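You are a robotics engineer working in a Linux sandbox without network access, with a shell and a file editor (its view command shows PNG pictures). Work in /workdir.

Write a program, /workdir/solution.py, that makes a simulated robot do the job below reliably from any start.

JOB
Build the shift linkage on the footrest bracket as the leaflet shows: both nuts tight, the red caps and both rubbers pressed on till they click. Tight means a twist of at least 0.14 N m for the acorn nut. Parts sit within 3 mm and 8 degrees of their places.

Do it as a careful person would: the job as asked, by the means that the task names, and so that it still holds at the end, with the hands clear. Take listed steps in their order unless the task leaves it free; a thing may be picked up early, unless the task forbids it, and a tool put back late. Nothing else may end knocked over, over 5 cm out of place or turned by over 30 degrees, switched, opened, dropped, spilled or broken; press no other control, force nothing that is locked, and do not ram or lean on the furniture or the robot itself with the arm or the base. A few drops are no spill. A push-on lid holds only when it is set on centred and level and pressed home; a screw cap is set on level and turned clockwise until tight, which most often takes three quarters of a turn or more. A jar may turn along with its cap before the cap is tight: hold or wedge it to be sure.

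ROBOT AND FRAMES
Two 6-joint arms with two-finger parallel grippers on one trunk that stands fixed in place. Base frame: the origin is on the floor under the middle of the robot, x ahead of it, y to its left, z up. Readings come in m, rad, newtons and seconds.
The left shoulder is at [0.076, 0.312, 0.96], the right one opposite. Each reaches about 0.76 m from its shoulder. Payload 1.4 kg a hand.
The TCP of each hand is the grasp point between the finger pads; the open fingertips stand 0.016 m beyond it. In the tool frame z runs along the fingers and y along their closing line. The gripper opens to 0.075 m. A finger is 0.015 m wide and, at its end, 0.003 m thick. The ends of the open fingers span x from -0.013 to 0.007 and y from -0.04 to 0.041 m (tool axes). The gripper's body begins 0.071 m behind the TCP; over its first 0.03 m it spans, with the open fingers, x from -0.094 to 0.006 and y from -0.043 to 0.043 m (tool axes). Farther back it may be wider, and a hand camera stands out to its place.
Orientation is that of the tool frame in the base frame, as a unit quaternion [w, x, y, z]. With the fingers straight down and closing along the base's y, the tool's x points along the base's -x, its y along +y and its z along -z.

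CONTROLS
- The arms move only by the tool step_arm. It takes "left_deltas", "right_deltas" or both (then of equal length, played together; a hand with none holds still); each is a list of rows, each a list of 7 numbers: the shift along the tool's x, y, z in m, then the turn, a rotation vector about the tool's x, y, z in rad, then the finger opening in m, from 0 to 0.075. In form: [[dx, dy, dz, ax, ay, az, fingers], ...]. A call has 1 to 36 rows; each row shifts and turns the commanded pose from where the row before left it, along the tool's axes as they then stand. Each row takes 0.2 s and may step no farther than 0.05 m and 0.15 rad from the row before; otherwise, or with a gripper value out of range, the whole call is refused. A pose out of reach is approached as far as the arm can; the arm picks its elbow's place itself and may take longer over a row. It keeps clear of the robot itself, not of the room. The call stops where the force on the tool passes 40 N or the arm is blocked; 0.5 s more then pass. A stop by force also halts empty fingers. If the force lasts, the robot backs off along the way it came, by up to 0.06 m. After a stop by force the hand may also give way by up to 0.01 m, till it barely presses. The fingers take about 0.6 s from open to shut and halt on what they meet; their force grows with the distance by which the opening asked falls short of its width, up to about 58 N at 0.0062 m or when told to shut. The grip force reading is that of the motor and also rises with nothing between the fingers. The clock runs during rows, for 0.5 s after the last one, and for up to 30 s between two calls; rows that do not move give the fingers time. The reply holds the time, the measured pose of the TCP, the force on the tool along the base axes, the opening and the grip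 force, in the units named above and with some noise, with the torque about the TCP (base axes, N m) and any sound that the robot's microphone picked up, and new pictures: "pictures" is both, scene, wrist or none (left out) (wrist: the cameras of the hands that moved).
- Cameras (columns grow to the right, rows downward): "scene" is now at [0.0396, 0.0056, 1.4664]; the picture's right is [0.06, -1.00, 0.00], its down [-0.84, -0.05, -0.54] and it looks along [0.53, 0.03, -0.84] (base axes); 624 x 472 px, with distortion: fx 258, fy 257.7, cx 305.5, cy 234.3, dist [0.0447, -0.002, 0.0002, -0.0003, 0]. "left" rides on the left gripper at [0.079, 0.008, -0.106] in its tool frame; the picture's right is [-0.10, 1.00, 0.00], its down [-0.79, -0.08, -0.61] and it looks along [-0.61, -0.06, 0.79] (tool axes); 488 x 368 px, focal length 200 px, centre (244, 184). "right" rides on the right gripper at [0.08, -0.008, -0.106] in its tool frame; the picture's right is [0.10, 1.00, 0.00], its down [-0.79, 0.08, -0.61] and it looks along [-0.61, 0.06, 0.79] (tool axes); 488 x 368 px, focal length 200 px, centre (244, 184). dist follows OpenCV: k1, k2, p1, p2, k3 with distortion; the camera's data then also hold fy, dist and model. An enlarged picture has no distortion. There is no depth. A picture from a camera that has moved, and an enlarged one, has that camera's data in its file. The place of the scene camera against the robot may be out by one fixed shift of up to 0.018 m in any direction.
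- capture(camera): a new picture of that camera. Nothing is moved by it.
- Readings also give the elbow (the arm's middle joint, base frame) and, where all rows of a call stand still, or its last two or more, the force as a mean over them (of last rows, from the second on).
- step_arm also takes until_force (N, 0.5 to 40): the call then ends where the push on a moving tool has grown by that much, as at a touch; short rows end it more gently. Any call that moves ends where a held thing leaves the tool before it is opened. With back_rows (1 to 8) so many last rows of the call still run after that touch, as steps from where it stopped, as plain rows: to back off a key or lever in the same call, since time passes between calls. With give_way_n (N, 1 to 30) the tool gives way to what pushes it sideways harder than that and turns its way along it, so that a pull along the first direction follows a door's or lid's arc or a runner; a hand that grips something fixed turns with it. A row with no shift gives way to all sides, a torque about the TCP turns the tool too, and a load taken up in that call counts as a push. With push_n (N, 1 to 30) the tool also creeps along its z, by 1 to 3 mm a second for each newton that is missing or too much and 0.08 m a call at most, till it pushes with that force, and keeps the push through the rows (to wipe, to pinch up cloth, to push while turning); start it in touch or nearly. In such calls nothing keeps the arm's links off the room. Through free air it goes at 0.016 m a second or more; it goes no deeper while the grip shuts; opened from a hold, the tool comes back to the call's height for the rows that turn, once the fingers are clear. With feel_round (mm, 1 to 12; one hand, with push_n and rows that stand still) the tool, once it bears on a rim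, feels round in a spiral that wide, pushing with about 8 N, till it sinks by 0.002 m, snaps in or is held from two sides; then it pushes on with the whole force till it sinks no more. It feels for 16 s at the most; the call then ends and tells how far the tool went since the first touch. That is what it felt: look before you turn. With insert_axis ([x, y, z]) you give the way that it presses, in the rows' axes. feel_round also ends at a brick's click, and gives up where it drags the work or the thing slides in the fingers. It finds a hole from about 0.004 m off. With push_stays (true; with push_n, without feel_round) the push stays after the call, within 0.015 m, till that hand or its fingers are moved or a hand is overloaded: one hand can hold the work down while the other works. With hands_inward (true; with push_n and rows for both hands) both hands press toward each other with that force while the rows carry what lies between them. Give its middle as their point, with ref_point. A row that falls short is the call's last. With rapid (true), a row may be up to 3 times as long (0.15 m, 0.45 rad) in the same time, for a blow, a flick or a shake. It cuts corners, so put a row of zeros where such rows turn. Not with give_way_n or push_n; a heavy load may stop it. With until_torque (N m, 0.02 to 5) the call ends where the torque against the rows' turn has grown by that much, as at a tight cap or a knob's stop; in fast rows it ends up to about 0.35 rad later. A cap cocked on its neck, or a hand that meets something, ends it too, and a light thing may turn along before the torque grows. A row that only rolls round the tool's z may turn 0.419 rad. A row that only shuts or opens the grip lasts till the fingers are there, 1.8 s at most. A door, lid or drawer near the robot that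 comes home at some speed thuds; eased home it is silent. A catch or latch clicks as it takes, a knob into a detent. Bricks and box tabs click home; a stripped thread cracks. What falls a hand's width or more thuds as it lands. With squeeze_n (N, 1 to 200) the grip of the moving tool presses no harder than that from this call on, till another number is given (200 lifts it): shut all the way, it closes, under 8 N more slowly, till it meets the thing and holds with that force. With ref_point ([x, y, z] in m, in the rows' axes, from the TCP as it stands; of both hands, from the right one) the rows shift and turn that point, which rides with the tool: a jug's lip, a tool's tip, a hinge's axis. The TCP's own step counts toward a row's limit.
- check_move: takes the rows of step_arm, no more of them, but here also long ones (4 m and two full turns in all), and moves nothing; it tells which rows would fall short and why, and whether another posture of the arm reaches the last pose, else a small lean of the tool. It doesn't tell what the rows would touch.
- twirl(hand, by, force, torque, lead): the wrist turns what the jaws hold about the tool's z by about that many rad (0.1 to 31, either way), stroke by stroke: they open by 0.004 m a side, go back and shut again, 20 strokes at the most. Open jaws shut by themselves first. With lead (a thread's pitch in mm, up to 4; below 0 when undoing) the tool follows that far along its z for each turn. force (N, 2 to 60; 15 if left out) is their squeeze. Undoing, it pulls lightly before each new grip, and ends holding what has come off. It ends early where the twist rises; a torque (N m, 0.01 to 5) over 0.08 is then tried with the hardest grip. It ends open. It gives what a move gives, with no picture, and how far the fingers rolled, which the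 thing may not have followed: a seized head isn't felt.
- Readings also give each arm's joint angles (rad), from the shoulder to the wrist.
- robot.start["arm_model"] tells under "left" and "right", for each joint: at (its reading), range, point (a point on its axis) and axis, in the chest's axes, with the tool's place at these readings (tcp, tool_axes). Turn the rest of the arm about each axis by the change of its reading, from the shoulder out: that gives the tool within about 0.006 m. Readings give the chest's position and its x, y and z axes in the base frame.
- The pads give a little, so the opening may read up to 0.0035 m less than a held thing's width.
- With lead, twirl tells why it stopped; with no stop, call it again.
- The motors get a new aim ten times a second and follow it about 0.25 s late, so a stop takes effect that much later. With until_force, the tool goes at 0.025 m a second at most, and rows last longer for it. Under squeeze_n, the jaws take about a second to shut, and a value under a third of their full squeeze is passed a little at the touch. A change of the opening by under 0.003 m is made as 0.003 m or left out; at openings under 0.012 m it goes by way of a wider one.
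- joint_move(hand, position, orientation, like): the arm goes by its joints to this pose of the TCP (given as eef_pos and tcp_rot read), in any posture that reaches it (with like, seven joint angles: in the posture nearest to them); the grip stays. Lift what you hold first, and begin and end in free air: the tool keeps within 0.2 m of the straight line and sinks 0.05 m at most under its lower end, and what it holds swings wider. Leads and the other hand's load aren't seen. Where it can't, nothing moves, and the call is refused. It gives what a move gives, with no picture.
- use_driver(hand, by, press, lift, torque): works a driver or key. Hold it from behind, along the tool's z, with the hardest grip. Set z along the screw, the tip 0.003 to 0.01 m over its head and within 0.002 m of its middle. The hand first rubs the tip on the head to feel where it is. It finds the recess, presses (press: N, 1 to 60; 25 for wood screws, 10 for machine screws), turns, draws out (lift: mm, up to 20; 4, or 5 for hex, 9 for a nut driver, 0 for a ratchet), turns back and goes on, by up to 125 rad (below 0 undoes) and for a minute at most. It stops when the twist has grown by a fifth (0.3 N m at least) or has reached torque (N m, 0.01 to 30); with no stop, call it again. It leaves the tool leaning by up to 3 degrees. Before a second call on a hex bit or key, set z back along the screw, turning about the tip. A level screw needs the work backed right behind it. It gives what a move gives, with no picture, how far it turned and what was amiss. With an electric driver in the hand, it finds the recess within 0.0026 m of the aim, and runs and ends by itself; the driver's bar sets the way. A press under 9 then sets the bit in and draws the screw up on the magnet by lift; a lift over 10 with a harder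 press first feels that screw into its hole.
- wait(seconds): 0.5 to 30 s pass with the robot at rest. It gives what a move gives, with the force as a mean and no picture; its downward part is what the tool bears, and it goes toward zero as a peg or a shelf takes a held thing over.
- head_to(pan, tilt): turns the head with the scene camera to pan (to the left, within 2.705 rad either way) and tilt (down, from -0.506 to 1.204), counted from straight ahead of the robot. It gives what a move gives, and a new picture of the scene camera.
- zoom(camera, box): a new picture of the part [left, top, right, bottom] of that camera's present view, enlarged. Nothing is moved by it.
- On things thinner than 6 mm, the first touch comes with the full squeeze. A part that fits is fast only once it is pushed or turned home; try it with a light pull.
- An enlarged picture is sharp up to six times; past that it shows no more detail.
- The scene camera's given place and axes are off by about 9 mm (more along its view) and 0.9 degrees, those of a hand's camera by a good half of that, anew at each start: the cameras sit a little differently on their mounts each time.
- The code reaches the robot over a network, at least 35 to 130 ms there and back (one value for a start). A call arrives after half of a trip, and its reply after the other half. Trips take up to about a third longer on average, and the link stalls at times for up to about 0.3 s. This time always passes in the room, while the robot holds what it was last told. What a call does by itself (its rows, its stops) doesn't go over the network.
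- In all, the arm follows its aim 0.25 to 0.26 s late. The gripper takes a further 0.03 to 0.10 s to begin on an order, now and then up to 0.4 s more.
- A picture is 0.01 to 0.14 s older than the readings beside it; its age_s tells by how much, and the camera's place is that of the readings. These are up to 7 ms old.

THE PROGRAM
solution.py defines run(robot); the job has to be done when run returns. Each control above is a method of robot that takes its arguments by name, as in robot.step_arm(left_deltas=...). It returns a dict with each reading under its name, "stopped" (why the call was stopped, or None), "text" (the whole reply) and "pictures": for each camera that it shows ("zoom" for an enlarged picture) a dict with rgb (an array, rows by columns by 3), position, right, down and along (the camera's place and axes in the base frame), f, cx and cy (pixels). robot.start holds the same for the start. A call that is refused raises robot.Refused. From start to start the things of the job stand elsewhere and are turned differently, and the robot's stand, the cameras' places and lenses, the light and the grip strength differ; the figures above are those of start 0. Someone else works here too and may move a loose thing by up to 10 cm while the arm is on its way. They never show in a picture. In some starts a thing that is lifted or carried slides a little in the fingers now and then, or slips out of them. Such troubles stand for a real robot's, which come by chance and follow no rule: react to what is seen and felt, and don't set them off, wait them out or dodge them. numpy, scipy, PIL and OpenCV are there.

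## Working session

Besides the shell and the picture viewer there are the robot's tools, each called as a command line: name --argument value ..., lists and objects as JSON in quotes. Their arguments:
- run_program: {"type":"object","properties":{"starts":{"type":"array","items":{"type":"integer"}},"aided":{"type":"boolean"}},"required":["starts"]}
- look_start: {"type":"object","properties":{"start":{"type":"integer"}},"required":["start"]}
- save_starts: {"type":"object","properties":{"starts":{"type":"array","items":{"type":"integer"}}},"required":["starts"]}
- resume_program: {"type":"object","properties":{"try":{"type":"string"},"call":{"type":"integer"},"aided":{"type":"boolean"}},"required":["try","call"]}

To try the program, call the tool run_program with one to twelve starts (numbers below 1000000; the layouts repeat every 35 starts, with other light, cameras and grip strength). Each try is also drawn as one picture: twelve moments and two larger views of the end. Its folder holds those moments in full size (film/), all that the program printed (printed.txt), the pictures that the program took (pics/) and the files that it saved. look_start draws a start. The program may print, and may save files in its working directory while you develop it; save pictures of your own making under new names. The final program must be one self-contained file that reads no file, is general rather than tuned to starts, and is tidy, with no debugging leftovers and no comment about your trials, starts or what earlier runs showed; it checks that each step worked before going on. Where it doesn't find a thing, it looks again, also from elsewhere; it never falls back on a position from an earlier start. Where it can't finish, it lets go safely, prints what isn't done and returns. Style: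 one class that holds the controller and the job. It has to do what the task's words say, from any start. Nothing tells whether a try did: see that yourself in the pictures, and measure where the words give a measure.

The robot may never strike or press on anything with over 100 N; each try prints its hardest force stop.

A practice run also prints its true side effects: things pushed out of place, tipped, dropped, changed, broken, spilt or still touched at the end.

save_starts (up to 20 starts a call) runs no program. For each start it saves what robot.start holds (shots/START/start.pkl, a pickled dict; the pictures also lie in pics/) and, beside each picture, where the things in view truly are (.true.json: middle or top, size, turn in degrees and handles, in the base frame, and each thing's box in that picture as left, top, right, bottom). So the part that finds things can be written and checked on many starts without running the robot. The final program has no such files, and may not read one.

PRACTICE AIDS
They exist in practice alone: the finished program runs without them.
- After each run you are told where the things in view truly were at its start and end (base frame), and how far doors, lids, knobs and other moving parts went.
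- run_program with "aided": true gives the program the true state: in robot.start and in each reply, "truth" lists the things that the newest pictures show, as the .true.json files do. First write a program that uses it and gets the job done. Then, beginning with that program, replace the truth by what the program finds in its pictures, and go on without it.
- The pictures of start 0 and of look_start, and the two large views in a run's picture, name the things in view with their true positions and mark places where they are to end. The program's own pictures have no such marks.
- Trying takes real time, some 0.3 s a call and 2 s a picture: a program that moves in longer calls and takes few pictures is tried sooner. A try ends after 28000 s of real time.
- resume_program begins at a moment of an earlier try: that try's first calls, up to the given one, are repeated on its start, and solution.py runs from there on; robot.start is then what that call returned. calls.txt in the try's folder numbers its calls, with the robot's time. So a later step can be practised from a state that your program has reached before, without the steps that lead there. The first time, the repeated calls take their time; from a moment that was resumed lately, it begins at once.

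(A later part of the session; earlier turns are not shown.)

```bash
cd /workdir; cat src/d_vision.py src/e_find.py
```

```text
# ---------------------------------------------------------------- matching shapes to pictures

def make_view(picture):
    axes = np.transpose([picture[name] for name in ("right", "down", "along")])
    rgb = np.asarray(picture["rgb"])
    return Record(rgb=rgb, f=picture["f"], centre=np.array([picture["cx"], picture["cy"]]) - 0.5,
                  size=np.array(rgb.shape[1::-1]), maps={},
                  pose=pose(np.array(picture["position"]) * 1000, Rotation.from_matrix(axes).as_matrix()),
                  tones=cv2.GaussianBlur(np.sqrt(rgb.astype(np.float32) + 8) * 16, (0, 0), 0.8))


def project(view, points):
    return points[..., :2] / np.maximum(points[..., 2:], 1e-3) * view.f + view.centre


def in_frame(view, pixels, margin=3):
    return ((pixels > margin) & (pixels < view.size - 1 - margin)).all(-1)


def moved(screens, T):
    return [(shape, T @ place, slack) for shape, place, slack in screens]


def outline(view, shape, T, screens=(), spacing=4):
    """Visible edge points of a shape at T (camera frame): indices, pixels and normals."""
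    eye = inv(T)[:3, 3]
    front, front2 = (((eye - shape.points) * n).sum(1) > 0 for n in shape.normals)
    index = np.flatnonzero(np.where(shape.smooth, front != front2, front | front2))
    points = apply(T, shape.points[index])
    pixels = project(view, points)
    normals = unit(project(view, points + 0.1 * shape.along[index] @ T[:3, :3].T) - pixels)[:, ::-1] * [1, -1]
    cells = np.c_[pixels // spacing, np.arctan2(*normals.T) % np.pi // 0.8] @ [1e6, 1e2, 1]
    keep = np.flatnonzero(in_frame(view, pixels) & (points[:, 2] > 10))
    keep = keep[~hidden(shape, eye, shape.points[index[keep]])]
    keep = keep[np.unique(cells[keep], return_index=True)[1]]
    for screen, place, slack in screens:
        back = inv(place)
        keep = keep[~hidden(screen, back[:3, 3], apply(back, points[keep]), slack)]
    return index[keep], pixels[keep], normals[keep]


def find_edges(view, pixels, normals, reach):
    """Distance along each normal to the likeliest edge, and that edge's weight."""
    steps = np.arange(-reach - 1, reach + 1.01, 0.5)
    profile = 0
    for side in (-1.5, 0, 1.5):
        spots = (pixels + side * normals[:, ::-1] * [1, -1])[:, None] + steps[:, None] * normals[:, None]
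        profile = profile + cv2.remap(view.tones, spots.astype(np.float32), None, cv2.INTER_LINEAR,
                                      borderMode=cv2.BORDER_REPLICATE)
    slope = np.linalg.norm(profile[:, 2:] - profile[:, :-2], axis=2) / 3
    a, b, c, steps = slope[:, :-2], slope[:, 1:-1], slope[:, 2:], steps[2:-2]
    merit = np.where((b >= a) & (b > c), np.sqrt(b) * np.exp(-0.5 * (steps / (0.6 * reach)) ** 2), 0)
    best = np.arange(len(pixels)), merit.argmax(1)
    weight = np.where(merit[best] > 0, np.clip((b[best] - 2.5) / 10, 0, 1), 0)
    shift = steps[best[1]] + 0.25 * (a - c)[best] / np.minimum((a - 2 * b + c)[best], -1e-6)
    return np.where(weight > 0, shift, 0), weight


def edge_maps(view, shrink):
    """How strongly each pixel shows an edge, for twelve directions."""
    if shrink not in view.maps:
        tones = cv2.resize(view.tones, None, fx=1 / shrink, fy=1 / shrink, interpolation=cv2.INTER_AREA)
        gx, gy = (cv2.Sobel(tones, cv2.CV_32F, k, 1 - k, scale=1 / 8) for k in (1, 0))
        xx, xy, yy = (gx * gx).sum(2), (gx * gy).sum(2), (gy * gy).sum(2)
        power = xx + yy + 1e-6
        strength = np.sqrt(power) / (np.sqrt(power) + 5)
        maps = []
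        for angle in np.arange(12) * np.pi / 6:
            response = strength * np.maximum(0, ((xx - yy) * np.cos(angle) + 2 * xy * np.sin(angle)) / power) ** 2
            maps.append(cv2.GaussianBlur(response, (0, 0), 1.1) - cv2.GaussianBlur(response, (0, 0), 7))
        view.maps[shrink] = np.array(maps, np.float32)
    return view.maps[shrink]


def best_shift(view, pixels, normals, reach, shrink=1):
    """The shift in pixels, up to reach, that lays an outline best on the picture, and its merit."""
    maps, r = edge_maps(view, shrink), int(reach / shrink)
    bins = np.round(np.arctan2(normals[:, 1], normals[:, 0]) / np.pi * 12).astype(int) % 12
    total = np.zeros((2 * r + 1, 2 * r + 1), np.float32)
    for (x, y), k in zip((np.round((pixels + 0.5) / shrink - 0.5).astype(int) - r).tolist(), bins):
        patch = maps[k, max(y, 0):max(y + 2 * r + 1, 0), max(x, 0):max(x + 2 * r + 1, 0)]
        top, left = max(-y, 0), max(-x, 0)
        total[top:top + patch.shape[0], left:left + patch.shape[1]] += patch
    row, column = np.unravel_index(total.argmax(), total.shape)
    return np.array([column - r, row - r]) * shrink, float(total[row, column])


def spread(shift, tilt):
    """A pose's covariance from its deviations along and about x, y and z."""
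    return np.diag(np.r_[np.broadcast_to(shift, 3), np.broadcast_to(tilt, 3)] ** 2 + 1e-10)


def target(shape, T, doubt=None, riding=False):
    """A shape to match; it rides with the camera's carrier or stands in the work frame."""
    return Record(shape=shape, pose=T, prior=T, doubt=doubt, riding=riding, score=0.0, count=0)


def match(views, carrier, doubt, mount, targets, screens=(), reaches=(6, 4, 3, 2, 2), start=None):
    """Fits the pose of a camera's carrier, and of the targets in doubt, to the pictures' edges.

    Screens ride with the carrier and only cover things. Returns the carrier's pose and the
    information that the pictures hold about it; targets get their pose and score.
    """
    T = carrier if start is None else start
    loose = [t for t in targets if t.doubt is not None]
    slots = {id(t): slice(6 * k + 6, 6 * k + 12) for k, t in enumerate(loose)}
    priors = np.zeros((6 * len(loose) + 6,) * 2)
    for k, covariance in enumerate([doubt] + [t.doubt for t in loose]):
        priors[6 * k:6 * k + 6, 6 * k:6 * k + 6] = np.linalg.inv(covariance)

    def seen_from(t):
        return inv(mount if t.riding else T @ mount)

    for reach in reaches:
        found = []
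        for t in targets:
            others = moved(screens, inv(mount)) + [(o.shape, seen_from(o) @ o.pose, 0.15) for o in targets if o is not t]
            for view in views:
                index, pixels, normals = outline(view, t.shape, seen_from(t) @ t.pose, others)
                if len(index):
                    shift, weight = find_edges(view, pixels, normals, reach)
                    found.append((t, view, index, pixels + shift[:, None] * normals, normals, weight))
        for _ in range(3):
            H = priors.copy()
            b = priors @ np.concatenate([gap(T, carrier)] + [gap(t.pose, t.prior) for t in loose])
            for t in targets:
                t.score = t.count = 0
            for t, view, index, edges, normals, weight in found:
                V, points = seen_from(t), apply(t.pose, t.shape.points[index])
                P = apply(V, points)
                miss = ((edges - project(view, P)) * normals).sum(1)
                scale = view.f / P[:, 2]
                slope = np.c_[normals, -(normals * P[:, :2]).sum(1) / P[:, 2]] * scale[:, None] @ V[:3, :3]
                J = np.zeros((len(index), len(b)))
                if not t.riding:
                    J[:, :6] = -np.c_[slope, np.cross(points - T[:3, 3], slope)]
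                if t.doubt is not None:
                    J[:, slots[id(t)]] = np.c_[slope, np.cross(points - t.pose[:3, 3], slope)]
                trust = weight / (1 + (miss / (0.3 * reach)) ** 2) ** 2 / (0.4 + 0.04 * scale ** 2)
                H += J.T @ (J * trust[:, None])
                b += J.T @ (trust * miss)
                t.score += (weight * (abs(miss) < 0.8 + 0.1 * scale)).sum()
                t.count += len(index)
            step = np.linalg.solve(H, b)
            T = nudged(T, step[:6])
            for t in loose:
                t.pose = nudged(t.pose, step[slots[id(t)]])
    for t in targets:
        t.score /= max(t.count, 1)
    return T, np.linalg.inv(np.linalg.inv(H)[:6, :6]) - priors[:6, :6]


def sweep(view, shape, guesses, reach, screens=(), shrink=1, keep=4):
    """The best of several guesses (camera frame), each slid across the picture by up to reach pixels."""
    found = []
    for T in guesses:
        index, pixels, normals = outline(view, shape, T, screens, 3 + 2 * shrink)
        if len(index) > 10:
            shift, merit = best_shift(view, pixels, normals, reach, shrink)
            middle = apply(T, shape.points[index]).mean(0)
            shifted = middle + np.r_[shift, 0] * middle[2] / view.f
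            found.append((merit / len(index) ** 0.5, pose(R=rot(np.cross(unit(middle), unit(shifted)))) @ T))
    return [T for _, T in sorted(found, key=lambda item: -item[0])[:keep]]


def likely_poses(T, doubt, count):
    draws = np.random.default_rng(0).normal(size=(count // 2, 6)) @ np.linalg.cholesky(doubt).T
    return nudged(T, np.vstack([np.zeros(6), draws, -draws]))


def find_carrier(views, carrier, doubt, mount, targets, screens, guesses, reach, shrink=1):
    """Like match, from a rough start: the first target, the station, is swept for in the first view."""
    best = (-1, carrier)
    swept = sweep(views[0], targets[0].shape, guesses, reach, moved(screens, inv(mount)), shrink)
    for T in [inv(carrier @ mount), *swept]:
        T, _ = match(views[:1], carrier, doubt, mount, targets[:1], screens, (7, 5, 3, 2), inv(mount @ T))
        best = max(best, (targets[0].score, T), key=lambda item: item[0])
    return match(views, carrier, doubt, mount, targets, screens, (5, 3, 2, 2), best[1])


def find_tool(view, T, doubt, mount, targets, screens):
    """The tool's pose from one wide view; the more it is in doubt, the more guesses are tried."""
    blur = np.sqrt(np.trace(doubt[:3, :3]) + 150 ** 2 * np.trace(doubt[3:, 3:]))
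    if blur < 2:
        return match([view], T, doubt, mount, targets, screens, (6, 4, 3))[0]
    guesses = inv(likely_poses(T, 2 * doubt, int(min(5 * blur, 50))) @ mount)
    return find_carrier([view], T, 4 * doubt, mount, targets, screens, guesses, min(4 + 3 * blur, 35))[0]


def refit(views, carrier, mount, lost, targets, screens, doubt):
    """Looks for one of the targets afresh, from many guesses; the carrier's pose is taken as known."""
    screens = screens + [(t.shape, t.pose if t.riding else inv(carrier) @ t.pose, 0.15)
                         for t in targets if t is not lost]
    tries = [target(lost.shape, lost.pose, doubt, lost.riding) for _ in range(21)]
    for attempt, guess in zip(tries, likely_poses(lost.pose, doubt, 20)):
        attempt.pose = guess
        match(views, carrier, spread(0, 0), mount, [attempt], screens, (6, 4, 2))
    best = max(tries, key=lambda t: t.score * t.count / (t.count + 40) * (1.1 if t is tries[0] else 1))
    lost.pose = lost.prior = best.pose


def find_mount(sightings, nominal):
    """A hand camera's pose on its tool, from views of the fingers at known openings."""
    mount, doubt, scores = nominal, spread(4, 0.006), []
    for view, opening in sightings:
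        fingers = target(make_shape(finger_solids(1, opening) + finger_solids(-1, opening)), EYE)
        guesses = [inv(mount @ pose([0, 0, depth])) for depth in (-8, -4, 0, 4, 8)]
        mount, information = find_carrier([view], mount, doubt, EYE, [fingers], (), guesses, 0.11 * view.f)
        doubt = np.linalg.inv(np.linalg.inv(doubt) + information / 4)
        scores.append(fingers.score)
    return mount, min(scores)


def plan_view(views, camera, area, scale=1.0):
    """The pictures of one camera joined into one that looks straight down on an area."""
    eye = camera[:3, 3]
    flat = pose(eye, np.diag([1.0, -1, -1]))
    size = (np.array([area[1] - area[0], area[3] - area[2]]) * scale).astype(int)
    view = Record(f=scale * eye[2], centre=np.array([eye[0] - area[0], area[3] - eye[1]]) * scale, size=size,
                  pose=flat, maps={}, tones=np.zeros((size[1], size[0], 3), np.float32))
    grid = np.dstack([*np.meshgrid(np.arange(size[0]), np.arange(size[1])), np.zeros(size[::-1])])
    rays = (grid - np.r_[view.centre, -view.f]) @ (inv(camera) @ flat)[:3, :3].T
    for source in views:
        pixels = project(source, rays).astype(np.float32)
        inside = in_frame(source, pixels) | (source is views[0])
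        view.tones[inside] = cv2.remap(source.tones, pixels, None, cv2.INTER_LINEAR,
                                       borderMode=cv2.BORDER_REPLICATE)[inside]
    return view


def silhouette(view, shape, T):
    mask = np.zeros(view.size[::-1], np.uint8)
    for s in shape.solids:
        cv2.fillConvexPoly(mask, cv2.convexHull(project(view, apply(T, s.corners)).round().astype(np.int32)), 1)
    return mask


def grown(image, radius):
    return cv2.dilate(image, cv2.getStructuringElement(cv2.MORPH_ELLIPSE, (2 * radius + 1,) * 2))


def blank(plan, shape, T):
    """Takes the edges of a known thing out of a plan view."""
    edge_maps(plan, 1)[:, grown(silhouette(plan, shape, inv(plan.pose) @ T), 2) > 0] = -0.02


def colour(plan, shape, T):
    """Log colour of a shape's inside, and of the ground round it."""
    mask = silhouette(plan, shape, inv(plan.pose) @ T)
    return [np.log(np.median(plan.tones[region > 0], axis=0) ** 2 / 256 - 7)
            for region in (mask, grown(mask, 8) - grown(mask, 3))]


def candidates(plan, kind, rests, area):
    """Likely places of a part in a plan view: (merit, rest, pose of its ground frame), best first."""
    shape, found = SHAPES[kind], []
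    columns, rows = (np.linspace(a, b, 2 * int(np.ceil((b - a) / 215)) + 1) for a, b in (area[:2], area[2:]))
    reach = max(columns[1] - columns[0], rows[1] - rows[0]) * plan.f / plan.pose[2, 3]
    for way in rests:
        radius = np.linalg.norm(apply(way.pose, shape.points)[:, :2], axis=1).max()
        yaws = [0] if way.period is None else np.linspace(0, way.period * DEG, int(way.period * radius / 250) + 3)[1:]
        for x in columns[1::2]:
            for y in rows[1::2]:
                for ground in pose([x, y, -1]) @ turn(EZ, yaws):
                    T = inv(plan.pose) @ ground @ way.pose
                    index, pixels, normals = outline(plan, shape, T, spacing=3 if radius < 30 else 5)
                    shift, merit = best_shift(plan, pixels, normals, reach)
                    depth = apply(T, shape.points[index])[:, 2].mean()
                    found.append((merit / len(index) ** 0.7, way, pose(np.r_[shift * [1, -1] * depth / plan.f, 0]) @ ground))
    return sorted(found, key=lambda item: -item[0])


def on_ground(camera, ground):
    """A ground frame moved along the line of sight to the level of the tray or the mat."""
    eye, spot = camera[:3, 3], ground[:3, 3]
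    level = ground_level(*spot[:2])
    return pose(eye + (spot - eye) * (eye[2] - level) / (eye[2] - spot[2]), ground[:3, :3])


def sweep_level(view, camera, part, screens, reach):
    """A part's pose moved and turned on the level to where the view shows it best."""
    middle = apply(part.pose, part.shape.points.mean(0))
    spun = part.way.turned and [-0.2, -0.1, 0, 0.1, 0.2] or [0]
    guesses = [pose(middle) @ turn(EZ, yaw) @ pose(-middle) @ part.pose for yaw in spun]
    eye, found = camera[:3, 3], []
    pixels = reach * view.f / np.linalg.norm(middle - eye)
    for T in sweep(view, part.shape, inv(camera) @ guesses, pixels, screens, keep=2):
        motion = camera @ T @ inv(part.pose)
        ray = apply(motion, middle) - eye
        found.append(pose(eye + ray * (middle[2] - eye[2]) / ray[2]) @ turn(EZ, heading(motion) * part.way.turned)
                     @ pose(-middle) @ part.pose)
    return found


def log_colours(plan):
    """The plan view's log colours, counted from the grey of the bracket's plate."""
    logs = np.log(np.maximum(plan.tones ** 2 / 256 - 5, 1))
    spots = project(plan, apply(inv(plan.pose), np.linspace([-45, -120, 13], [-45, 120, 13], 60))).astype(int)
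    return logs - np.median(logs[spots[:, 1], spots[:, 0]], axis=0)


def clutter_map(plan):
    """Heights of what stands round the mat: the leaflet leans back, and other things are low."""
    x, y = np.meshgrid(*(np.arange(size) + corner for size, corner in zip(MAP_SIZE, MAP_CORNER)))
    pixels = project(plan, apply(inv(plan.pose), np.dstack([x, y, np.full(x.shape, MAT_LEVEL)]))).astype(np.float32)
    red, green, blue = cv2.split(cv2.remap(log_colours(plan), pixels, None, cv2.INTER_NEAREST,
                                           borderMode=cv2.BORDER_REPLICATE))
    strange = (np.maximum(green, blue) - red < 0.17) & (x > TRAY[1])
    low, tall = (cv2.morphologyEx(mask.astype(np.uint8), cv2.MORPH_OPEN, np.ones((47, 47), np.uint8))
                 for mask in (strange, strange & (red - blue < 0.4)))
    depth = np.maximum.accumulate(tall | (x > 200) & (abs(y) > 500), axis=1).cumsum(1)
    heights = np.where(depth > 0, np.minimum(10 + 1.8 * depth, 270), MAT_LEVEL)
    return np.maximum(heights, np.where(low | (abs(y) > 432) & (x > -170), 50, MAT_LEVEL)).astype(np.int16)
```

```bash
cd /workdir; cat src/f_arm.py src/g_plan.py src/h_steps.py
```

```text
# ---------------------------------------------------------------- where an arm truly is

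# An arm's faults: six joint offsets, six joint sags, and a step each for base, tool and play.
PLAY = np.r_[1.5, 1.5, 1.2, np.full(3, 0.3 * DEG)]
USUAL_FAULTS = np.r_[np.zeros(7), -0.3, -0.6, -0.75, np.zeros(20)] * DEG
FAULT_SPREAD = np.r_[np.array([0.6, 1.2, 1, 2.3, 1.4, 2.3, 0.01, 1, 1, 1, 1, 0.01]) * DEG,
                     12, 12, 12, 0.3 * DEG, 0.3 * DEG, 1.2 * DEG, 1, 1, 1, np.full(3, 0.2 * DEG), PLAY]
STIFFNESS = np.repeat((80e3, 10e3), 3)  # N mm for each rad by which a joint's aim leads its reading


def make_arm(hand, chain):
    side = 1 if hand == "left" else -1
    return Record(hand=hand, side=side, chain=chain, q=chain.at, base=EYE, mount=None, opening=75, held=None,
                  faults=USUAL_FAULTS.copy(), doubt=np.diag(FAULT_SPREAD ** 2), strain=np.zeros(6),
                  parked=backward(chain, pose([230, side * 500, 1000]) @ downward(side * 0.5)))


def joint_errors(arm, q, faults):
    T, J = forward(arm.chain, q)
    weight = apply(T, [-35, 0, -120]) - T[..., :3, 3]
    load = J[..., 2, :] + J[..., 3, :] * weight[..., 1:2] - J[..., 4, :] * weight[..., :1]
    return faults[..., :6] + faults[..., 6:12] * load / 300


def true_pose(arm, q=None, faults=None):
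    q, faults = arm.q if q is None else q, arm.faults if faults is None else faults
    T = forward(arm.chain, q + joint_errors(arm, q, faults))[0]
    return nudged(nudged(arm.base, faults[..., 12:18]) @ T @ nudged(EYE, faults[..., 18:24]), faults[..., 24:])


def joints_for(arm, T):
    """The joint readings at which the tool truly stands at T; NaN where it cannot."""
    base, tool, play = arm.faults[12:].reshape(3, 6)
    q = backward(arm.chain, inv(nudged(arm.base, base)) @ nudged(T, -play) @ inv(nudged(EYE, tool)))
    return q - joint_errors(arm, np.nan_to_num(q), arm.faults)


def load_slopes(arm, point):
    """The joint torques that make the tool push along, and twist about, the work frame's axes at a point."""
    steps = gap(true_pose(arm) @ pose(point), true_pose(arm, arm.q + np.eye(6) * 1e-3) @ pose(point))
    return steps * 1e3


def strain_for(arm, force, point):
    return load_slopes(arm, point)[:, 2] * -force / STIFFNESS


def fault_slopes(arm):
    return gap(true_pose(arm), true_pose(arm, faults=arm.faults + np.diag(FAULT_SPREAD) / 100)).T / FAULT_SPREAD * 100


def pose_doubt(arm):
    slopes = fault_slopes(arm)
    return slopes @ arm.doubt @ slopes.T


def note_motion(arm, q):
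    """Takes new joint readings; what was known about the play fades as the joints move."""
    travel = abs(q - arm.q).sum()
    if travel > 1e-3:
        keep = np.r_[np.ones(24), np.full(6, 0.96 * np.exp(-travel / 0.8))]
        arm.faults = arm.faults * keep
        arm.doubt = arm.doubt * np.outer(keep, keep) + np.diag((1 - keep ** 2) * FAULT_SPREAD ** 2)
    arm.q = q


def note_sighting(arm, T, information):
    """A Kalman update of the faults by a tool pose that match has found."""
    before = pose_doubt(arm)
    after = np.linalg.inv(np.linalg.inv(before) + information)
    gain = arm.doubt @ fault_slopes(arm).T @ np.linalg.inv(before)
    arm.faults = arm.faults + gain @ gap(true_pose(arm), T)
    arm.faults[24:] += gap(true_pose(arm), T)
    arm.doubt = arm.doubt - gain @ (before - after) @ gain.T


# ---------------------------------------------------------------- planning

MAP_CORNER, MAP_SIZE = np.array([-260, -600]), np.array([720, 1200])
MARGINS = np.array([2, 4, 7, 12, 18])


def height_maps(things, clutter):
    """Heights of everything on the bench, widened by each of the margins."""
    heights = clutter.copy()
    tray = np.round(rectangle(297, 657, (25, 0), 18) - MAP_CORNER).astype(np.int32)
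    cv2.fillConvexPoly(heights, tray, 0)
    cv2.polylines(heights, [tray], True, 8, 3)
    tops = [apply(T, s.corners) for shape, T in things for s in shape.solids]
    for corners in tops:
        layer = np.full_like(heights, MAT_LEVEL)
        hull = cv2.convexHull(np.round(corners[:, :2] - MAP_CORNER).astype(np.int32))
        np.maximum(heights, cv2.fillConvexPoly(layer, hull, int(round(corners[:, 2].max()))), out=heights)
    maps = [heights]
    for growth in np.diff(MARGINS, prepend=0):
        maps.append(grown(maps[-1], int(growth)))
    return np.array(maps[1:])


def overhead(maps, points, margins):
    """How high the points are above the maps with the given margin indices."""
    cells = np.clip(np.round(points[..., :2] - MAP_CORNER).astype(int), 0, MAP_SIZE - 1)
    return points[..., 2] - maps[margins, cells[..., 1], cells[..., 0]]


def posture_cost(arm, q):
    room, elbow = joint_room(arm.chain, q), np.nan_to_num(q[..., 2])
    cost = np.maximum(0, 1 - room / 0.35) ** 2 + 2 * np.maximum(0, 1 - elbow / 1.0) ** 2
    return np.where((room > 0.07) & (elbow > 0.42), cost, np.inf)


def stance_cost(arm, maps, T, opening, rise):
    """The cost of working with the tool at T after coming straight down by rise; inf where it cannot."""
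    cost = np.where((abs(T[..., 2, 1]) < 0.7) & (T[..., 2, 2] < 0.05), 0.0, np.inf)
    for height in (0, rise):
        if np.isfinite(cost).any():
            cost[np.isfinite(cost)] += posture_cost(arm, joints_for(arm, raised(T[np.isfinite(cost)], height))) / 2
    good, opening = np.flatnonzero(np.isfinite(cost)), np.broadcast_to(opening, cost.shape)
    for chunk in np.array_split(good, len(good) // 500 + 1):
        placed = apply(T.reshape(-1, 4, 4)[chunk], hand_points(opening.flat[chunk]))
        close = [(overhead(maps, placed, HAND_MARGINS + k) < (3.5 + 2 * k) * HAND_MARGINS).sum(1) for k in range(3)]
        cost.flat[chunk] += np.where(close[0], np.inf, 0.1 * np.sqrt(close[1:]).sum(0))
    return cost


def best_turns(arm, maps, places, symmetry, grips, widths, gaps, rise, stroke=0):
    """For each place of a part and each grip: the least cost, with its tool pose and opening.

    With a stroke, the hand also has to be free to turn clockwise by that angle.
    """
    T = places[:, None, None] @ turns(symmetry) @ grips[:, None]
    cost = np.array([stance_cost(arm, maps, T, widths[:, None] + extra, rise) + 0.8 * k for k, extra in enumerate(gaps)])
    if stroke:
        cost = np.mean([np.roll(cost, k, -1) for k in range(round(stroke * symmetry / 2 / np.pi) + 1)], 0)
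        cost += 6 * (1 + T[..., 2, 2])
    best = cost.min(0).argmin(-1)[..., None]
    cost = np.take_along_axis(cost, best[None], -1)[..., 0]
    return Record(cost=cost.min(0), opening=widths + np.array(gaps)[cost.argmin(0)],
                  tool=np.take_along_axis(T, best[..., None, None], 2)[:, :, 0])


def transfers(arms, maps, kind, way, starts, goals, goal_symmetry, rise, stroke=0):
    """The cheapest way to carry a part from each start to each goal in one grip."""
    plans = {}
    for arm in arms:
        pick = best_turns(arm, maps, starts, kind.symmetry, way.grips, way.widths, (15, 8), 45)
        usable = np.flatnonzero(np.isfinite(pick.cost).any(0))
        if len(usable):
            place = best_turns(arm, maps, goals, goal_symmetry, way.grips[usable], way.widths[usable], (8,), rise, stroke)
            cost = (pick.cost + way.costs)[:, None, usable] + place.cost
            for (i, j), k in np.ndenumerate(cost.argmin(-1)):
                if cost[i, j, k] < (plans[i, j].cost if (i, j) in plans else np.inf):
                    first, last = pick.tool[i, usable[k]], place.tool[j, k]
                    plans[i, j] = Record(cost=cost[i, j, k], arm=arm, width=way.widths[usable[k]],
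                                         opening=pick.opening[i, usable[k]], pick=first, place=last,
                                         goal=last @ inv(first) @ starts[i])
    return plans


def free_places(maps, kind, way):
    """Poses on the tray at which a part can be set down for a new grip."""
    spots = [[x, y, 0] for x, y in product((-85, -20, 50), (-270, -200, -80, 0, 80, 190, 260))]
    places = (pose(spots)[:, None] @ turns(18 if way.turned else 1) @ way.pose).reshape(-1, 4, 4)
    points = apply(places, kind.shape.points[::8]) * [1, 1, 0]
    return places[(overhead(maps, points, 2) >= 0).all(1)]


def plan_step(arms, maps, part, step, seat):
    """The next transfer for a step: to the seat, or else to a place from where a new grip gets there."""
    kind, start, goal = KINDS[part.kind], part.pose[None], raised(seat, step.short)[None]
    needs = step.turns, step.rise, STROKE if part.kind == "nut" else 0
    plans = [Record(**vars(plan), way=None, total=plan.cost)
             for plan in transfers(arms, maps, kind, part.way, start, goal, *needs).values()]
    for way in () if plans and plans[0].cost < 3 else kind.rests:
        places = free_places(maps, kind, way)
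        onward = transfers(arms, maps, kind, way, places, goal, *needs)
        if onward:
            places, costs = places[[i for i, _ in onward]], [plan.cost for plan in onward.values()]
            for (_, j), plan in transfers(arms, maps, kind, part.way, start, places, kind.symmetry, 30).items():
                plans.append(Record(**vars(plan), way=way, total=plan.cost + costs[j] + 1.5))
    if not plans:
        raise RuntimeError(f"no grip brings the {part.kind} to its place")
    return min(plans, key=lambda plan: plan.total)


def drawn_back(T, distance):
    """A tool pose moved upward at right angles to the fingers' closing line."""
    return pose(distance * unit(EZ - T[2, 1] * T[:3, 1])) @ T


def aligned(T, goal, free):
    """The goal for a part at T; a free part keeps its own turn about its axis."""
    if not free:
        return goal
    normal = np.cross(T[:3, 2], goal[:3, 2])
    return pose(goal[:3, 3], rot(unit(normal) * np.arctan2(np.linalg.norm(normal), T[:3, 2] @ goal[:3, 2])) @ T[:3, :3])


def rod_pose(eye, other, rise):
    """The rod with its first eye at a point and its second toward another point, higher by rise."""
    along = unit(eye - other - rise * EZ)
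    across = unit(np.cross(along, EZ))
    return pose(eye - 70 * along, np.transpose([across, along, np.cross(across, along)]))


def plan_press(arms, maps, top, rise):
    """An arm, and its tool's pose with the shut fingertips on a point."""
    yaws, leans = np.meshgrid(np.arange(ROUND) * 2 * np.pi / ROUND, np.arange(0, 41, 10) * DEG)
    tips = np.multiply.outer(np.where(leans > 0, 5, 0.5), EX) + 16 * EZ
    T = (pose(top) @ downward(yaws, leans) @ pose(-tips)).reshape(-1, 4, 4)
    costs = np.array([stance_cost(arm, maps, T, 0, rise) + 4 * (1 + T[:, 2, 2]) for arm in arms])
    if not np.isfinite(costs.min()):
        raise RuntimeError("no hand can get on top of the part")
    hand, best = np.unravel_index(costs.argmin(), costs.shape)
    return arms[hand], T[best]


def line(A, B, spacing=20):
    step = gap(A, B)
    count = int(max(np.linalg.norm(step[:3]) / spacing, np.linalg.norm(step[3:]) / 0.1)) + 2
    return nudged(A, np.outer(np.linspace(0, 1, count), step))


def joint_line(arm, a, b):
    fine = forward(arm.chain, np.linspace(a, b, 21))[0]
    steps = gap(fine[:-1], fine[1:])
    count = max(np.linalg.norm(steps[:, :3], axis=1).max() / 25, np.linalg.norm(steps[:, 3:], axis=1).max() / 0.11)
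    return np.linspace(a, b, int(20 * count) + 2)


def route(arm, maps, goal):
    """Joint readings from here to a pose: straight up as far as needed, across, and straight down."""
    points = hand_points(arm.opening)
    if arm.held:
        points = np.vstack([points, apply(arm.held.pose, arm.held.shape.points[::12])])

    def clearance(path):
        path = np.vstack([np.linspace(a, b, 3) for a, b in zip(path, path[1:])])
        return overhead(maps, apply(true_pose(arm, path), points), 3).min()

    def climbs(T):
        paths = [joints_for(arm, line(T, raised(T, height))) for height in (0, 25, 50, 80, 120, 160)]
        return [path for path in paths if joint_room(arm.chain, path).min() > 0.02 and path[:, 2].min() > 0.25]

    pairs = sorted(product(climbs(true_pose(arm)) or [arm.q[None]], climbs(goal)), key=lambda pair: sum(map(len, pair)))
    vias = [[], [joints_for(arm, pose([-130, arm.side * 120, 190]) @ downward(0, 0.3))]]
    for via, (up, down) in product(vias, pairs):
        stops = [up[-1], *via, down[-1]]
        if np.isfinite(stops).all():
            across = np.vstack([joint_line(arm, a, b) for a, b in zip(stops, stops[1:])])
            if clearance(across) > 14:
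                return np.vstack([up[:-1], across, down[-2::-1]])
    raise RuntimeError(f"the {arm.hand} arm finds no free way")


# ---------------------------------------------------------------- the job

def make_step(name, kind, on, seat, entry, snug=None, short=0, free=False):
    """A part that goes down a stud to its seat, which is given in the frame of an earlier step's part.

    The stud stands entry above the seat; the hand lets go short of it; a free part may go on at any heading.
    """
    return Record(name=name, kind=kind, on=on, seat=pose(seat), entry=entry, snug=snug or entry, short=short,
                  rise=entry - short + 20, turns=ROUND if free else KINDS[kind].symmetry)


STEPS = [
    make_step("bushing", "bushing", None, (*PIVOT, 26), 29.8),
    make_step("lever", "lever", None, (*PIVOT, 30), 25.8, snug=12),
    make_step("washer", "washer", None, (*PIVOT, 42), 13.8, short=4),
    make_step("shift arm", "arm", None, (*SHAFT, 26), 29.8, snug=16.7),
    make_step("pivot nut", "nut", None, (*PIVOT, 45), 10.8, free=True),
    make_step("shaft nut", "nut", None, (*SHAFT, 45), 10.8, free=True),
    make_step("rod", "rod", "shift arm", (-CRANK, 70, 16), 16.3),
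    make_step("lever's cap", "cap", "lever", (-CRANK, 0, 20), 8),
    make_step("shift arm's cap", "cap", "shift arm", (-CRANK, 0, 24), 8.4),
    make_step("peg rubber", "peg rubber", None, (*POST, 26), 80.5, short=15),
    make_step("toe rubber", "toe rubber", "lever", (*TOE, 12), 36, short=8),
]


PLAN_AREA = (-190, 370, -460, 460)
CALIBRATION_STANCES = [((-70, 110, 170), -0.2, 0.25), ((-90, -40, 110), -0.9, 0.1), ((-100, -60, 100), 0.4, 0.6),
                       ((-10, 230, 150), -1.3, 0.3), ((-70, -30, 170), -0.3, 0.8)]
STROKE = 60 * DEG
PITCH = 1.5
TIGHT = 0.14
PUSH_FITS = ("cap", "peg rubber", "toe rubber")
GAINS = np.repeat((0.65, 0.45), 3)
SPRING = 0.5  # N for each mm by which the tool is aimed into what it touches
LEVEL_DOUBT = {False: spread((4, 4, 0.3), 0.001), True: spread((4, 4, 0.3), (0.001, 0.001, 0.1))}
HELD_DOUBT = spread((1, 0.3, 1), (0.008, 0.03, 0.02))
LOOSE_LEVER_DOUBT = spread((0.05, 0.05, 0.5), (0.02, 0.03, 0.04))
SWIVEL_DOUBT = spread(0.01, (0.0001, 0.0001, 0.03))
```

```bash
cd /workdir; cat src/i_ctrl.py
```

```text
class Fitter:
    """Drives the robot through the job."""

    def __init__(self, robot):
        self.robot = robot
        self.readings = {}
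        chest = np.array(robot.start["chest position"])
        self.arms = [make_arm(hand, make_chain(robot.start["arm_model"][hand], chest)) for hand in HANDS]
        self.head = self.clutter = self.maps = None
        self.loose, self.built = [], {}
        self.take_in(robot.start)

    # ------------------------------------------------------------ talking to the robot

    def call(self, name, **arguments):
        reply = getattr(self.robot, name)(**arguments)
        self.take_in(reply)
        return reply

    def take_in(self, reply):
        self.readings.update(reply)
        for arm in self.arms:
            q = backward(arm.chain, self.read_pose(arm))
            note_motion(arm, q if np.isfinite(q).all() else np.delete(self.reading(arm, "joint angles"), 2))

    def reading(self, arm, name):
        return np.array(self.readings[f"{arm.hand}_{name}"])

    def read_pose(self, arm):
        R = Rotation.from_quat(np.roll(self.reading(arm, "tcp_rot"), -1)).as_matrix()
        return pose(self.reading(arm, "eef_pos") * 1000, R)

    def picture(self, camera):
        return make_view(self.call("capture", camera=camera)["pictures"][camera])

    def zoom(self, camera, view, pixel, factor):
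        half = view.size / 2 / factor
        middle = np.clip(pixel, half, view.size - half)
        return make_view(self.call("zoom", camera=camera, box=[*map(float, middle - half), *map(float, middle + half)])
                         ["pictures"]["zoom"])

    # ------------------------------------------------------------ moving

    def follow(self, arm, path, **options):
        """Plays a path of joint readings as steps of the tool; returns why it was stopped, or None."""
        if not np.isfinite(path).all():
            raise RuntimeError(f"the {arm.hand} arm cannot reach that far")
        poses = forward(arm.chain, path + arm.strain)[0]
        steps = inv(poses[:-1]) @ poses[1:]
        rows = np.c_[steps[:, :3, 3] / 1000, rotvec(steps[:, :3, :3]),
                     np.full(len(steps), 0 if arm.held else arm.opening / 1000)]
        for first in range(0, len(rows), 36):
            reply = self.call("step_arm", **{f"{arm.hand}_deltas": rows[first:first + 36].tolist()}, **options)
            if reply["stopped"]:
                arm.strain = np.zeros(6)
                return reply["stopped"]
        arm.strain = arm.strain + path[-1] - arm.q
        return None

    def move(self, arm, goal, spacing=10, push=0, point=(0, 0, 0)):
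        """Goes straight to a pose, and presses down at a point of the tool by push newtons more."""
        path = joints_for(arm, line(true_pose(arm), goal, spacing))
        return self.follow(arm, path + np.linspace(0, strain_for(arm, push, point), len(path)))

    def stand(self, arm, rows=1, **options):
        return self.follow(arm, np.tile(arm.q, (rows + 1, 1)), **options)

    def relax(self, arm):
        """Takes back what the joints' aims have run ahead while the tool was held up."""
        self.follow(arm, np.linspace(arm.q, arm.q - arm.strain, 4))

    def travel(self, arm, goal):
        arm.strain = np.zeros(6)
        stop = self.follow(arm, route(arm, self.maps, goal))
        arm.strain = np.zeros(6)
        if stop:
            raise RuntimeError(f"the {arm.hand} arm was stopped on its way: {stop}")

    def park(self, arm):
        if abs(arm.q - arm.parked).max() > 0.1:
            self.travel(arm, true_pose(arm, arm.parked))

    def open_hand(self, arm, opening):
        arm.held, arm.opening = None, opening
        self.stand(arm, 2)

    def settle(self, arm, goal, tolerance):
        """Corrects by the joint readings until the tool is near a goal; True if it was there already."""
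        for count in range(6):
            error = gap(true_pose(arm), goal)
            if (abs(error) < np.repeat(tolerance, (2, 1, 3))).all():
                return count == 0
            self.move(arm, nudged(true_pose(arm), error * np.where(abs(error) > np.repeat((3, 0.02), 3), 1, GAINS)))
        return False

    def guide(self, arm, aim, tolerance, part=None):
        """Corrects and looks until the tool is where aim() wants it."""
        for _ in range(4):
            if self.settle(arm, aim(), tolerance):
                return
            self.look(arm, part)

    # ------------------------------------------------------------ seeing

    def find_station(self):
        """Finds the station with the head camera and tells the arms where they stand."""
        for arm in self.arms:
            self.follow(arm, joint_line(arm, arm.q, arm.parked))
        for pan in (0.15, -0.25, 0.55):
            wide = make_view(self.call("head_to", pan=pan, tilt=0.98)["pictures"]["scene"])
            view = self.zoom("scene", wide, wide.centre, 465 / wide.f)
            station = target(STATION, EYE)
            guesses = [inv(view.pose) @ turn(EZ, pan - 0.15) @ pose([x, y, 744]) @ turn(EZ, yaw + 0.15 - pan)
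                       for x, y, yaw in product((400, 480, 560), (-80, 20, 120, 220), (-0.06, 0, 0.06))]
            self.head, _ = find_carrier([view], inv(guesses[16]), spread(200, 0.3), EYE, [station], (), guesses, 45, 2)
            if station.score > 0.3:
                self.head_views()
                work = view.pose @ inv(self.head)
                for arm in self.arms:
                    arm.base = pose(self.head[:3, 3]) @ turn(EZ, -heading(work)) @ pose(-view.pose[:3, 3])
                return
        raise RuntimeError("the bracket is not in sight")

    def head_views(self):
        wide = self.picture("scene")
        views = [self.zoom("scene", wide, wide.centre, 465 / wide.f)]
        for spot in product((-70, 130), (-290, 0, 290), (0,)):
            views.append(self.zoom("scene", wide, project(wide, apply(inv(self.head), spot)), 1400 / wide.f))
        self.head, _ = match(views, self.head, spread(20, 0.03), EYE, [target(STATION, EYE)], reaches=(7, 5, 3, 2, 2))
        return views

    def survey(self):
        for arm in self.arms:
            self.park(arm)
        views = self.head_views()
        plan = plan_view(views, self.head, PLAN_AREA)
        self.clutter = clutter_map(plan)
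        self.loose = self.find_parts(plan, views)
        self.update_maps()

    def update_maps(self, without=None):
        parts = [part for part in [*self.loose, *self.built.values()] if part is not without]
        self.maps = height_maps([(STATION, EYE)] + [(part.shape, part.pose) for part in parts], self.clutter)

    def calibrate(self, arm):
        """Finds the hand camera on its tool, and the arm's faults from views of the station."""
        self.open_hand(arm, 75)
        wide = self.picture(arm.hand)
        nominal = pose([79.5, 7.8 * arm.side, -106.2], (inv(self.read_pose(arm)) @ wide.pose)[:3, :3])
        view = self.zoom(arm.hand, wide, (244, 230), 2.2)
        arm.mount, score = find_mount([(view, 1000 * self.reading(arm, "width"))], nominal)
        seen = 0
        for spot, yaw, lean in CALIBRATION_STANCES:
            T = pose(np.multiply(spot, [1, arm.side, 1])) @ downward(yaw * arm.side, lean)
            if np.isfinite(stance_cost(arm, self.maps, T[None], 75, 0)[0]):
                self.travel(arm, T)
                seen += self.look(arm, close=False) > 0.35
        self.park(arm)
        if seen < 2:
            raise RuntimeError(f"the {arm.hand} hand's camera does not find the bracket")

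    def look(self, arm, part=None, close=True):
        """Updates the poses of the tool, of what it holds, of what is built and of one loose part.

        Parts that are marked as astray are searched for. Returns the station's score.
        """
        views = [self.picture(arm.hand)]
        T, doubt = true_pose(arm), pose_doubt(arm)
        screens = hand_screens(1000 * self.reading(arm, "width"))
        things = [*self.built.values(), *filter(None, [arm.held])]
        station = target(STATION, EYE)
        targets = [station] + [target(p.shape, p.pose, p.doubt, riding=p is arm.held) for p in things]
        start = find_tool(views[0], T, doubt, arm.mount, targets, screens)
        if part:
            guesses = sweep_level(views[0], start @ arm.mount, part, moved(screens, inv(arm.mount)),
                                  5 if part.score else 18)
            tries = [target(part.shape, guess, LEVEL_DOUBT[part.way.turned]) for guess in guesses]
            for attempt in tries:
                match(views, start, spread(0, 0), arm.mount, [attempt], screens, (4, 3, 2))
            things.append(part)
            targets.append(max(tries, key=lambda t: t.score, default=target(part.shape, part.pose)))
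        if close:
            focus = apply(inv(start), apply(part.pose, part.shape.points.mean(0))) if part else [0, 0, 18]
            views.append(self.zoom(arm.hand, views[0], project(views[0], apply(inv(arm.mount), focus)), 2.6))
        T, information = match(views, T, doubt, arm.mount, targets, screens, (4, 3, 2, 2), start)
        lost = [(thing, found) for thing, found in zip(things, targets[1:]) if thing.astray is not None]
        for thing, found in lost:
            refit(views, T, arm.mount, found, targets, screens, thing.astray)
            thing.astray, thing.pose = None, found.pose
        if lost:
            T, information = match(views, true_pose(arm), doubt, arm.mount, targets, screens, (3, 2, 2), T)
        if station.score > 0.3:
            note_sighting(arm, T, information)
        for thing, found in zip(things, targets[1:]):
            thing.score = found.score
            if found.score > 0.3 and found.doubt is not None:
                thing.pose = found.pose if thing is not part else true_pose(arm) @ inv(T) @ found.pose
        self.seen = views, targets, T, screens
        return station.score

    # ------------------------------------------------------------ handling

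    def pick(self, part, plan):
        arm, grip, surveyed = plan.arm, inv(part.pose) @ plan.pick, part.pose
        arm.opening = plan.opening
        self.update_maps()
        self.travel(arm, drawn_back(plan.pick, 45))
        self.look(arm, part)
        for distance, tolerance in ((30, (3, 5, 0.02)), (10, (1.8, 3, 0.015)), (0, (1.2, 1, 0.012))):
            self.guide(arm, lambda: drawn_back(part.pose @ grip, distance), tolerance, part)
            if part.score < 0.3 or (abs(gap(surveyed, part.pose)) > np.repeat((15, 0.3), 3)).any():
                self.move(arm, drawn_back(true_pose(arm), 45 - distance))
                raise RuntimeError(f"the {part.kind} is not where it was seen")
        offset = (inv(true_pose(arm)) @ part.pose @ grip)[:3, 3] * [1, 0, 1]
        arm.held = make_part(part.kind, pose(offset) @ inv(grip))
        arm.held.grip, arm.held.doubt, arm.held.width = arm.held.pose, HELD_DOUBT, plan.width
        self.stand(arm, 3, squeeze_n=KINDS[part.kind].squeeze)
        arm.opening = 1000 * self.reading(arm, "width")
        self.loose = [other for other in self.loose if other is not part]
        self.update_maps()
        self.move(arm, raised(true_pose(arm), 25))
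        self.look(arm)

    def holder(self, arm, part, goal, free=False):
        """The tool pose that brings a part which rides with the tool to a goal."""
        return aligned(true_pose(arm) @ part.pose, goal, free) @ inv(part.pose)

    def height_over(self, arm, part, goal):
        return (true_pose(arm) @ part.pose)[2, 3] - goal[2, 3]

    def let_go(self, arm, rise):
        self.relax(arm)
        self.open_hand(arm, arm.held.width + 9)
        self.move(arm, drawn_back(true_pose(arm), rise))

    def set_down(self, plan):
        arm, free = plan.arm, KINDS[plan.arm.held.kind].symmetry == ROUND
        self.travel(arm, raised(plan.place, 30))
        self.look(arm)
        for height, tolerance in ((10, (5, 3, 0.015)), (0, (5, 0.8, 0.012))):
            self.guide(arm, lambda: self.holder(arm, arm.held, raised(plan.goal, height), free), tolerance)
        self.let_go(arm, 45)

    def line_up(self, arm, part, seat, height, free=False):
        self.guide(arm, lambda: self.holder(arm, part, raised(seat(), height), free), (1, 1.5, 0.01))

    def feed(self, arm, part, seat, bottom, free, stride, forces):
        """Lowers a part toward a height over its seat, in line with it; False if it is held up.

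        Where it is held up, the push grows in steps of forces[0] to forces[1].
        """
        height, force = self.height_over(arm, part, seat()), 0
        while height > bottom and force < forces[1]:
            drop, push = (0, forces[0]) if force > 2 else (np.clip(height - bottom + 1, 2, stride), 0)
            error = gap(true_pose(arm), self.holder(arm, part, raised(seat(), height), free)) * GAINS
            self.move(arm, nudged(raised(true_pose(arm), -drop), error), 3, push, part.pose[:3, 3])
            self.look(arm)
            before, height = height, self.height_over(arm, part, seat())
            force = max(0, force + push + SPRING * (drop - before + height))
        return height <= bottom

    def swing(self, arm, axis, angle, **options):
        """Sets the fingers, then turns the tool about an upright axis through a point."""
        angles = np.r_[0, np.linspace(0, angle, int(abs(angle) / 0.12) + 2)]
        spins = pose(axis) @ turn(EZ, angles) @ pose(-axis)
        return self.follow(arm, joints_for(arm, spins @ true_pose(arm)), **options)

    def twist(self, arm):
        """The wrist's torque against a clockwise turn."""
        return -self.reading(arm, "torque") @ self.read_pose(arm)[:3, 2]

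    def tighten(self, arm, axis, idle):
        """Turns on by small steps; True once the nut has twice borne well over the twist that is asked for."""
        firm = 0
        for _ in range(10):
            self.swing(arm, axis, -0.03, squeeze_n=45)
            self.stand(arm, 2)
            firm += self.twist(arm) - idle > 1.5 * TIGHT
            if firm == 2:
                return True
        return False

    def screw_down(self, arm, seat):
        """Turns the held nut down its stud, stroke by stroke, until it is tight."""
        nut, axis = arm.held, seat[:3, 3]
        height, idle = self.height_over(arm, nut, seat), []
        start = self.holder(arm, nut, seat, free=True)
        for count in range(60):
            arm.held = nut
            stop = self.swing(arm, axis, -STROKE, until_torque=TIGHT, squeeze_n=20)
            if not stop:
                idle.append(self.twist(arm))
            elif self.tighten(arm, axis, np.median(idle or [0.05])):
                arm.strain = np.zeros(6)
                return
            turned = gap(true_pose(arm), start)[5]
            height = max(0, height - PITCH * turned / 2 / np.pi)
            if count == 0:
                self.relax(arm)
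            arm.held, arm.opening, arm.strain = None, nut.width + 11, np.zeros(6)
            self.swing(arm, axis, turned)
            if count % 4 == 0:
                self.look(arm)
            self.settle(arm, raised(start, height), (1.8, 1.5, 0.03))
        raise RuntimeError("the nut does not get tight")

    def hook_on(self, arm, step, flip):
        """Lowers the rod aslant onto the lever's pin, draws the lever round by it and finds the other pin."""
        def seat(first, rise):
            pins = [np.r_[apply(self.built[name].pose, [-CRANK, 0, 0])[:2], 42] for name in ("lever", "shift arm")]
            return rod_pose(pins[first], pins[1 - first], rise) @ turn(EZ, flip + first * np.pi)

        for first, rise, height in ((0, 6, 3.5), (1, -6, 2.5)):
            self.line_up(arm, arm.held, lambda: seat(first, rise), step.entry + height)
            if not self.feed(arm, arm.held, lambda: seat(first, rise), step.entry - 3.5, False, 2.5, (0.5, 6)):
                raise RuntimeError("the rod does not go on its pins")
        self.feed(arm, arm.held, lambda: seat(1, 0), 1, False, 4, (2, 10))
        return seat(1, 0)

    def press_home(self, step, part):
        """Presses a part that stands on its stud with the shut fingertips until it clicks."""
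        seat, length = self.seat(step), part.shape.points[:, 2].max()
        height = part.pose[2, 3] - seat[2, 3]
        self.update_maps(without=part)
        arm, T = plan_press(self.arms, self.maps, apply(seat, length * EZ), height + 20)
        for other in self.arms:
            if other is not arm:
                self.park(other)
        self.update_maps()
        arm.opening = 0
        self.travel(arm, raised(T, height + 20))
        self.look(arm)
        under = Record(pose=inv(T) @ seat)
        self.line_up(arm, under, lambda: self.seat(step), height + 5, True)
        self.feed(arm, under, lambda: self.seat(step), -8, True, 5, (4, 32))
        self.relax(arm)
        self.move(arm, raised(true_pose(arm), 30))
        return arm

    def seat(self, step):
        return (self.built[step.on].pose if step.on else EYE) @ step.seat

    def place(self, step, plan):
        arm, part, free = plan.arm, plan.arm.held, step.turns == ROUND
        flip = heading(inv(self.seat(step)) @ plan.goal)

        def seat():
            return self.seat(step) @ turn(EZ, flip)

        self.travel(arm, raised(plan.goal, step.rise) @ inv(part.pose))
        if step.kind == "rod" or step.on == "lever":
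            self.built["lever"].astray = spread(0, (0, 0, 0.1))
        self.look(arm)
        if step.kind == "rod":
            final = self.hook_on(arm, step, flip)
        else:
            for height in sorted({step.entry, step.snug}, reverse=True):
                self.line_up(arm, part, seat, height + 3.5, free)
                part.doubt = None
            if not self.feed(arm, part, seat, step.snug - (1.2 if step.kind == "nut" else 3), free, 2.5, (1, 14)):
                raise RuntimeError(f"the {step.name} does not go on")
            if step.kind == "nut":
                self.feed(arm, part, seat, 0, free, 2.5, (1, 3))
                self.screw_down(arm, seat())
            else:
                self.feed(arm, part, seat, step.short + 1, free, 7, (3, 12 if step.kind in PUSH_FITS else 30))
            final = aligned(true_pose(arm) @ part.pose, seat(), free)
        height = max(0, self.height_over(arm, part, final)) if step.kind in PUSH_FITS else 0
        built = self.built[step.name] = make_part(step.kind, raised(final, height))
        self.let_go(arm, 40)
        if step.name == "pivot nut":
            lever = self.built["lever"]
            lever.pose, lever.doubt = STEPS[1].seat @ turn(EZ, heading(lever.pose)), SWIVEL_DOUBT
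        built.doubt = {"lever": LOOSE_LEVER_DOUBT, "arm": SWIVEL_DOUBT}.get(step.kind)
        built.astray = spread((0.3, 0.3, 3), (0.03, 0.03, 0.05))
        self.look(arm)
        self.update_maps()
        if step.kind in PUSH_FITS:
            self.checkpoint("set " + step.name)
            arm = self.press_home(step, built)
            built.pose, built.astray = self.seat(step), spread((0.3, 0.3, 3), (0.03, 0.03, 0.05))
            self.look(arm)
        self.note("BUILT", step.name, built.score, fmt(gap(final, built.pose) / U))
        if step.kind != "lever":
            built.pose = aligned(built.pose, final, True)
        self.update_maps()

    def attempt(self, step):
        for _ in range(4):
            self.survey()
            seat = self.seat(step)
            parts = [part for part in self.loose if part.kind == step.kind]
            if not parts:
                raise RuntimeError(f"no {step.kind} is in sight")
            part = min(parts, key=lambda part: np.linalg.norm(part.pose[:2, 3] - seat[:2, 3]))
            self.update_maps(without=part)
            plan = plan_step(self.arms, self.maps, part, step, seat)
            self.pick(part, plan)
            if plan.way is None:
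                return self.place(step, plan)
            self.set_down(plan)
        raise RuntimeError(f"the {step.name} cannot be turned the right way")

    def prepare(self):
        self.find_station()
        self.survey()
        for arm in self.arms:
            self.calibrate(arm)
```

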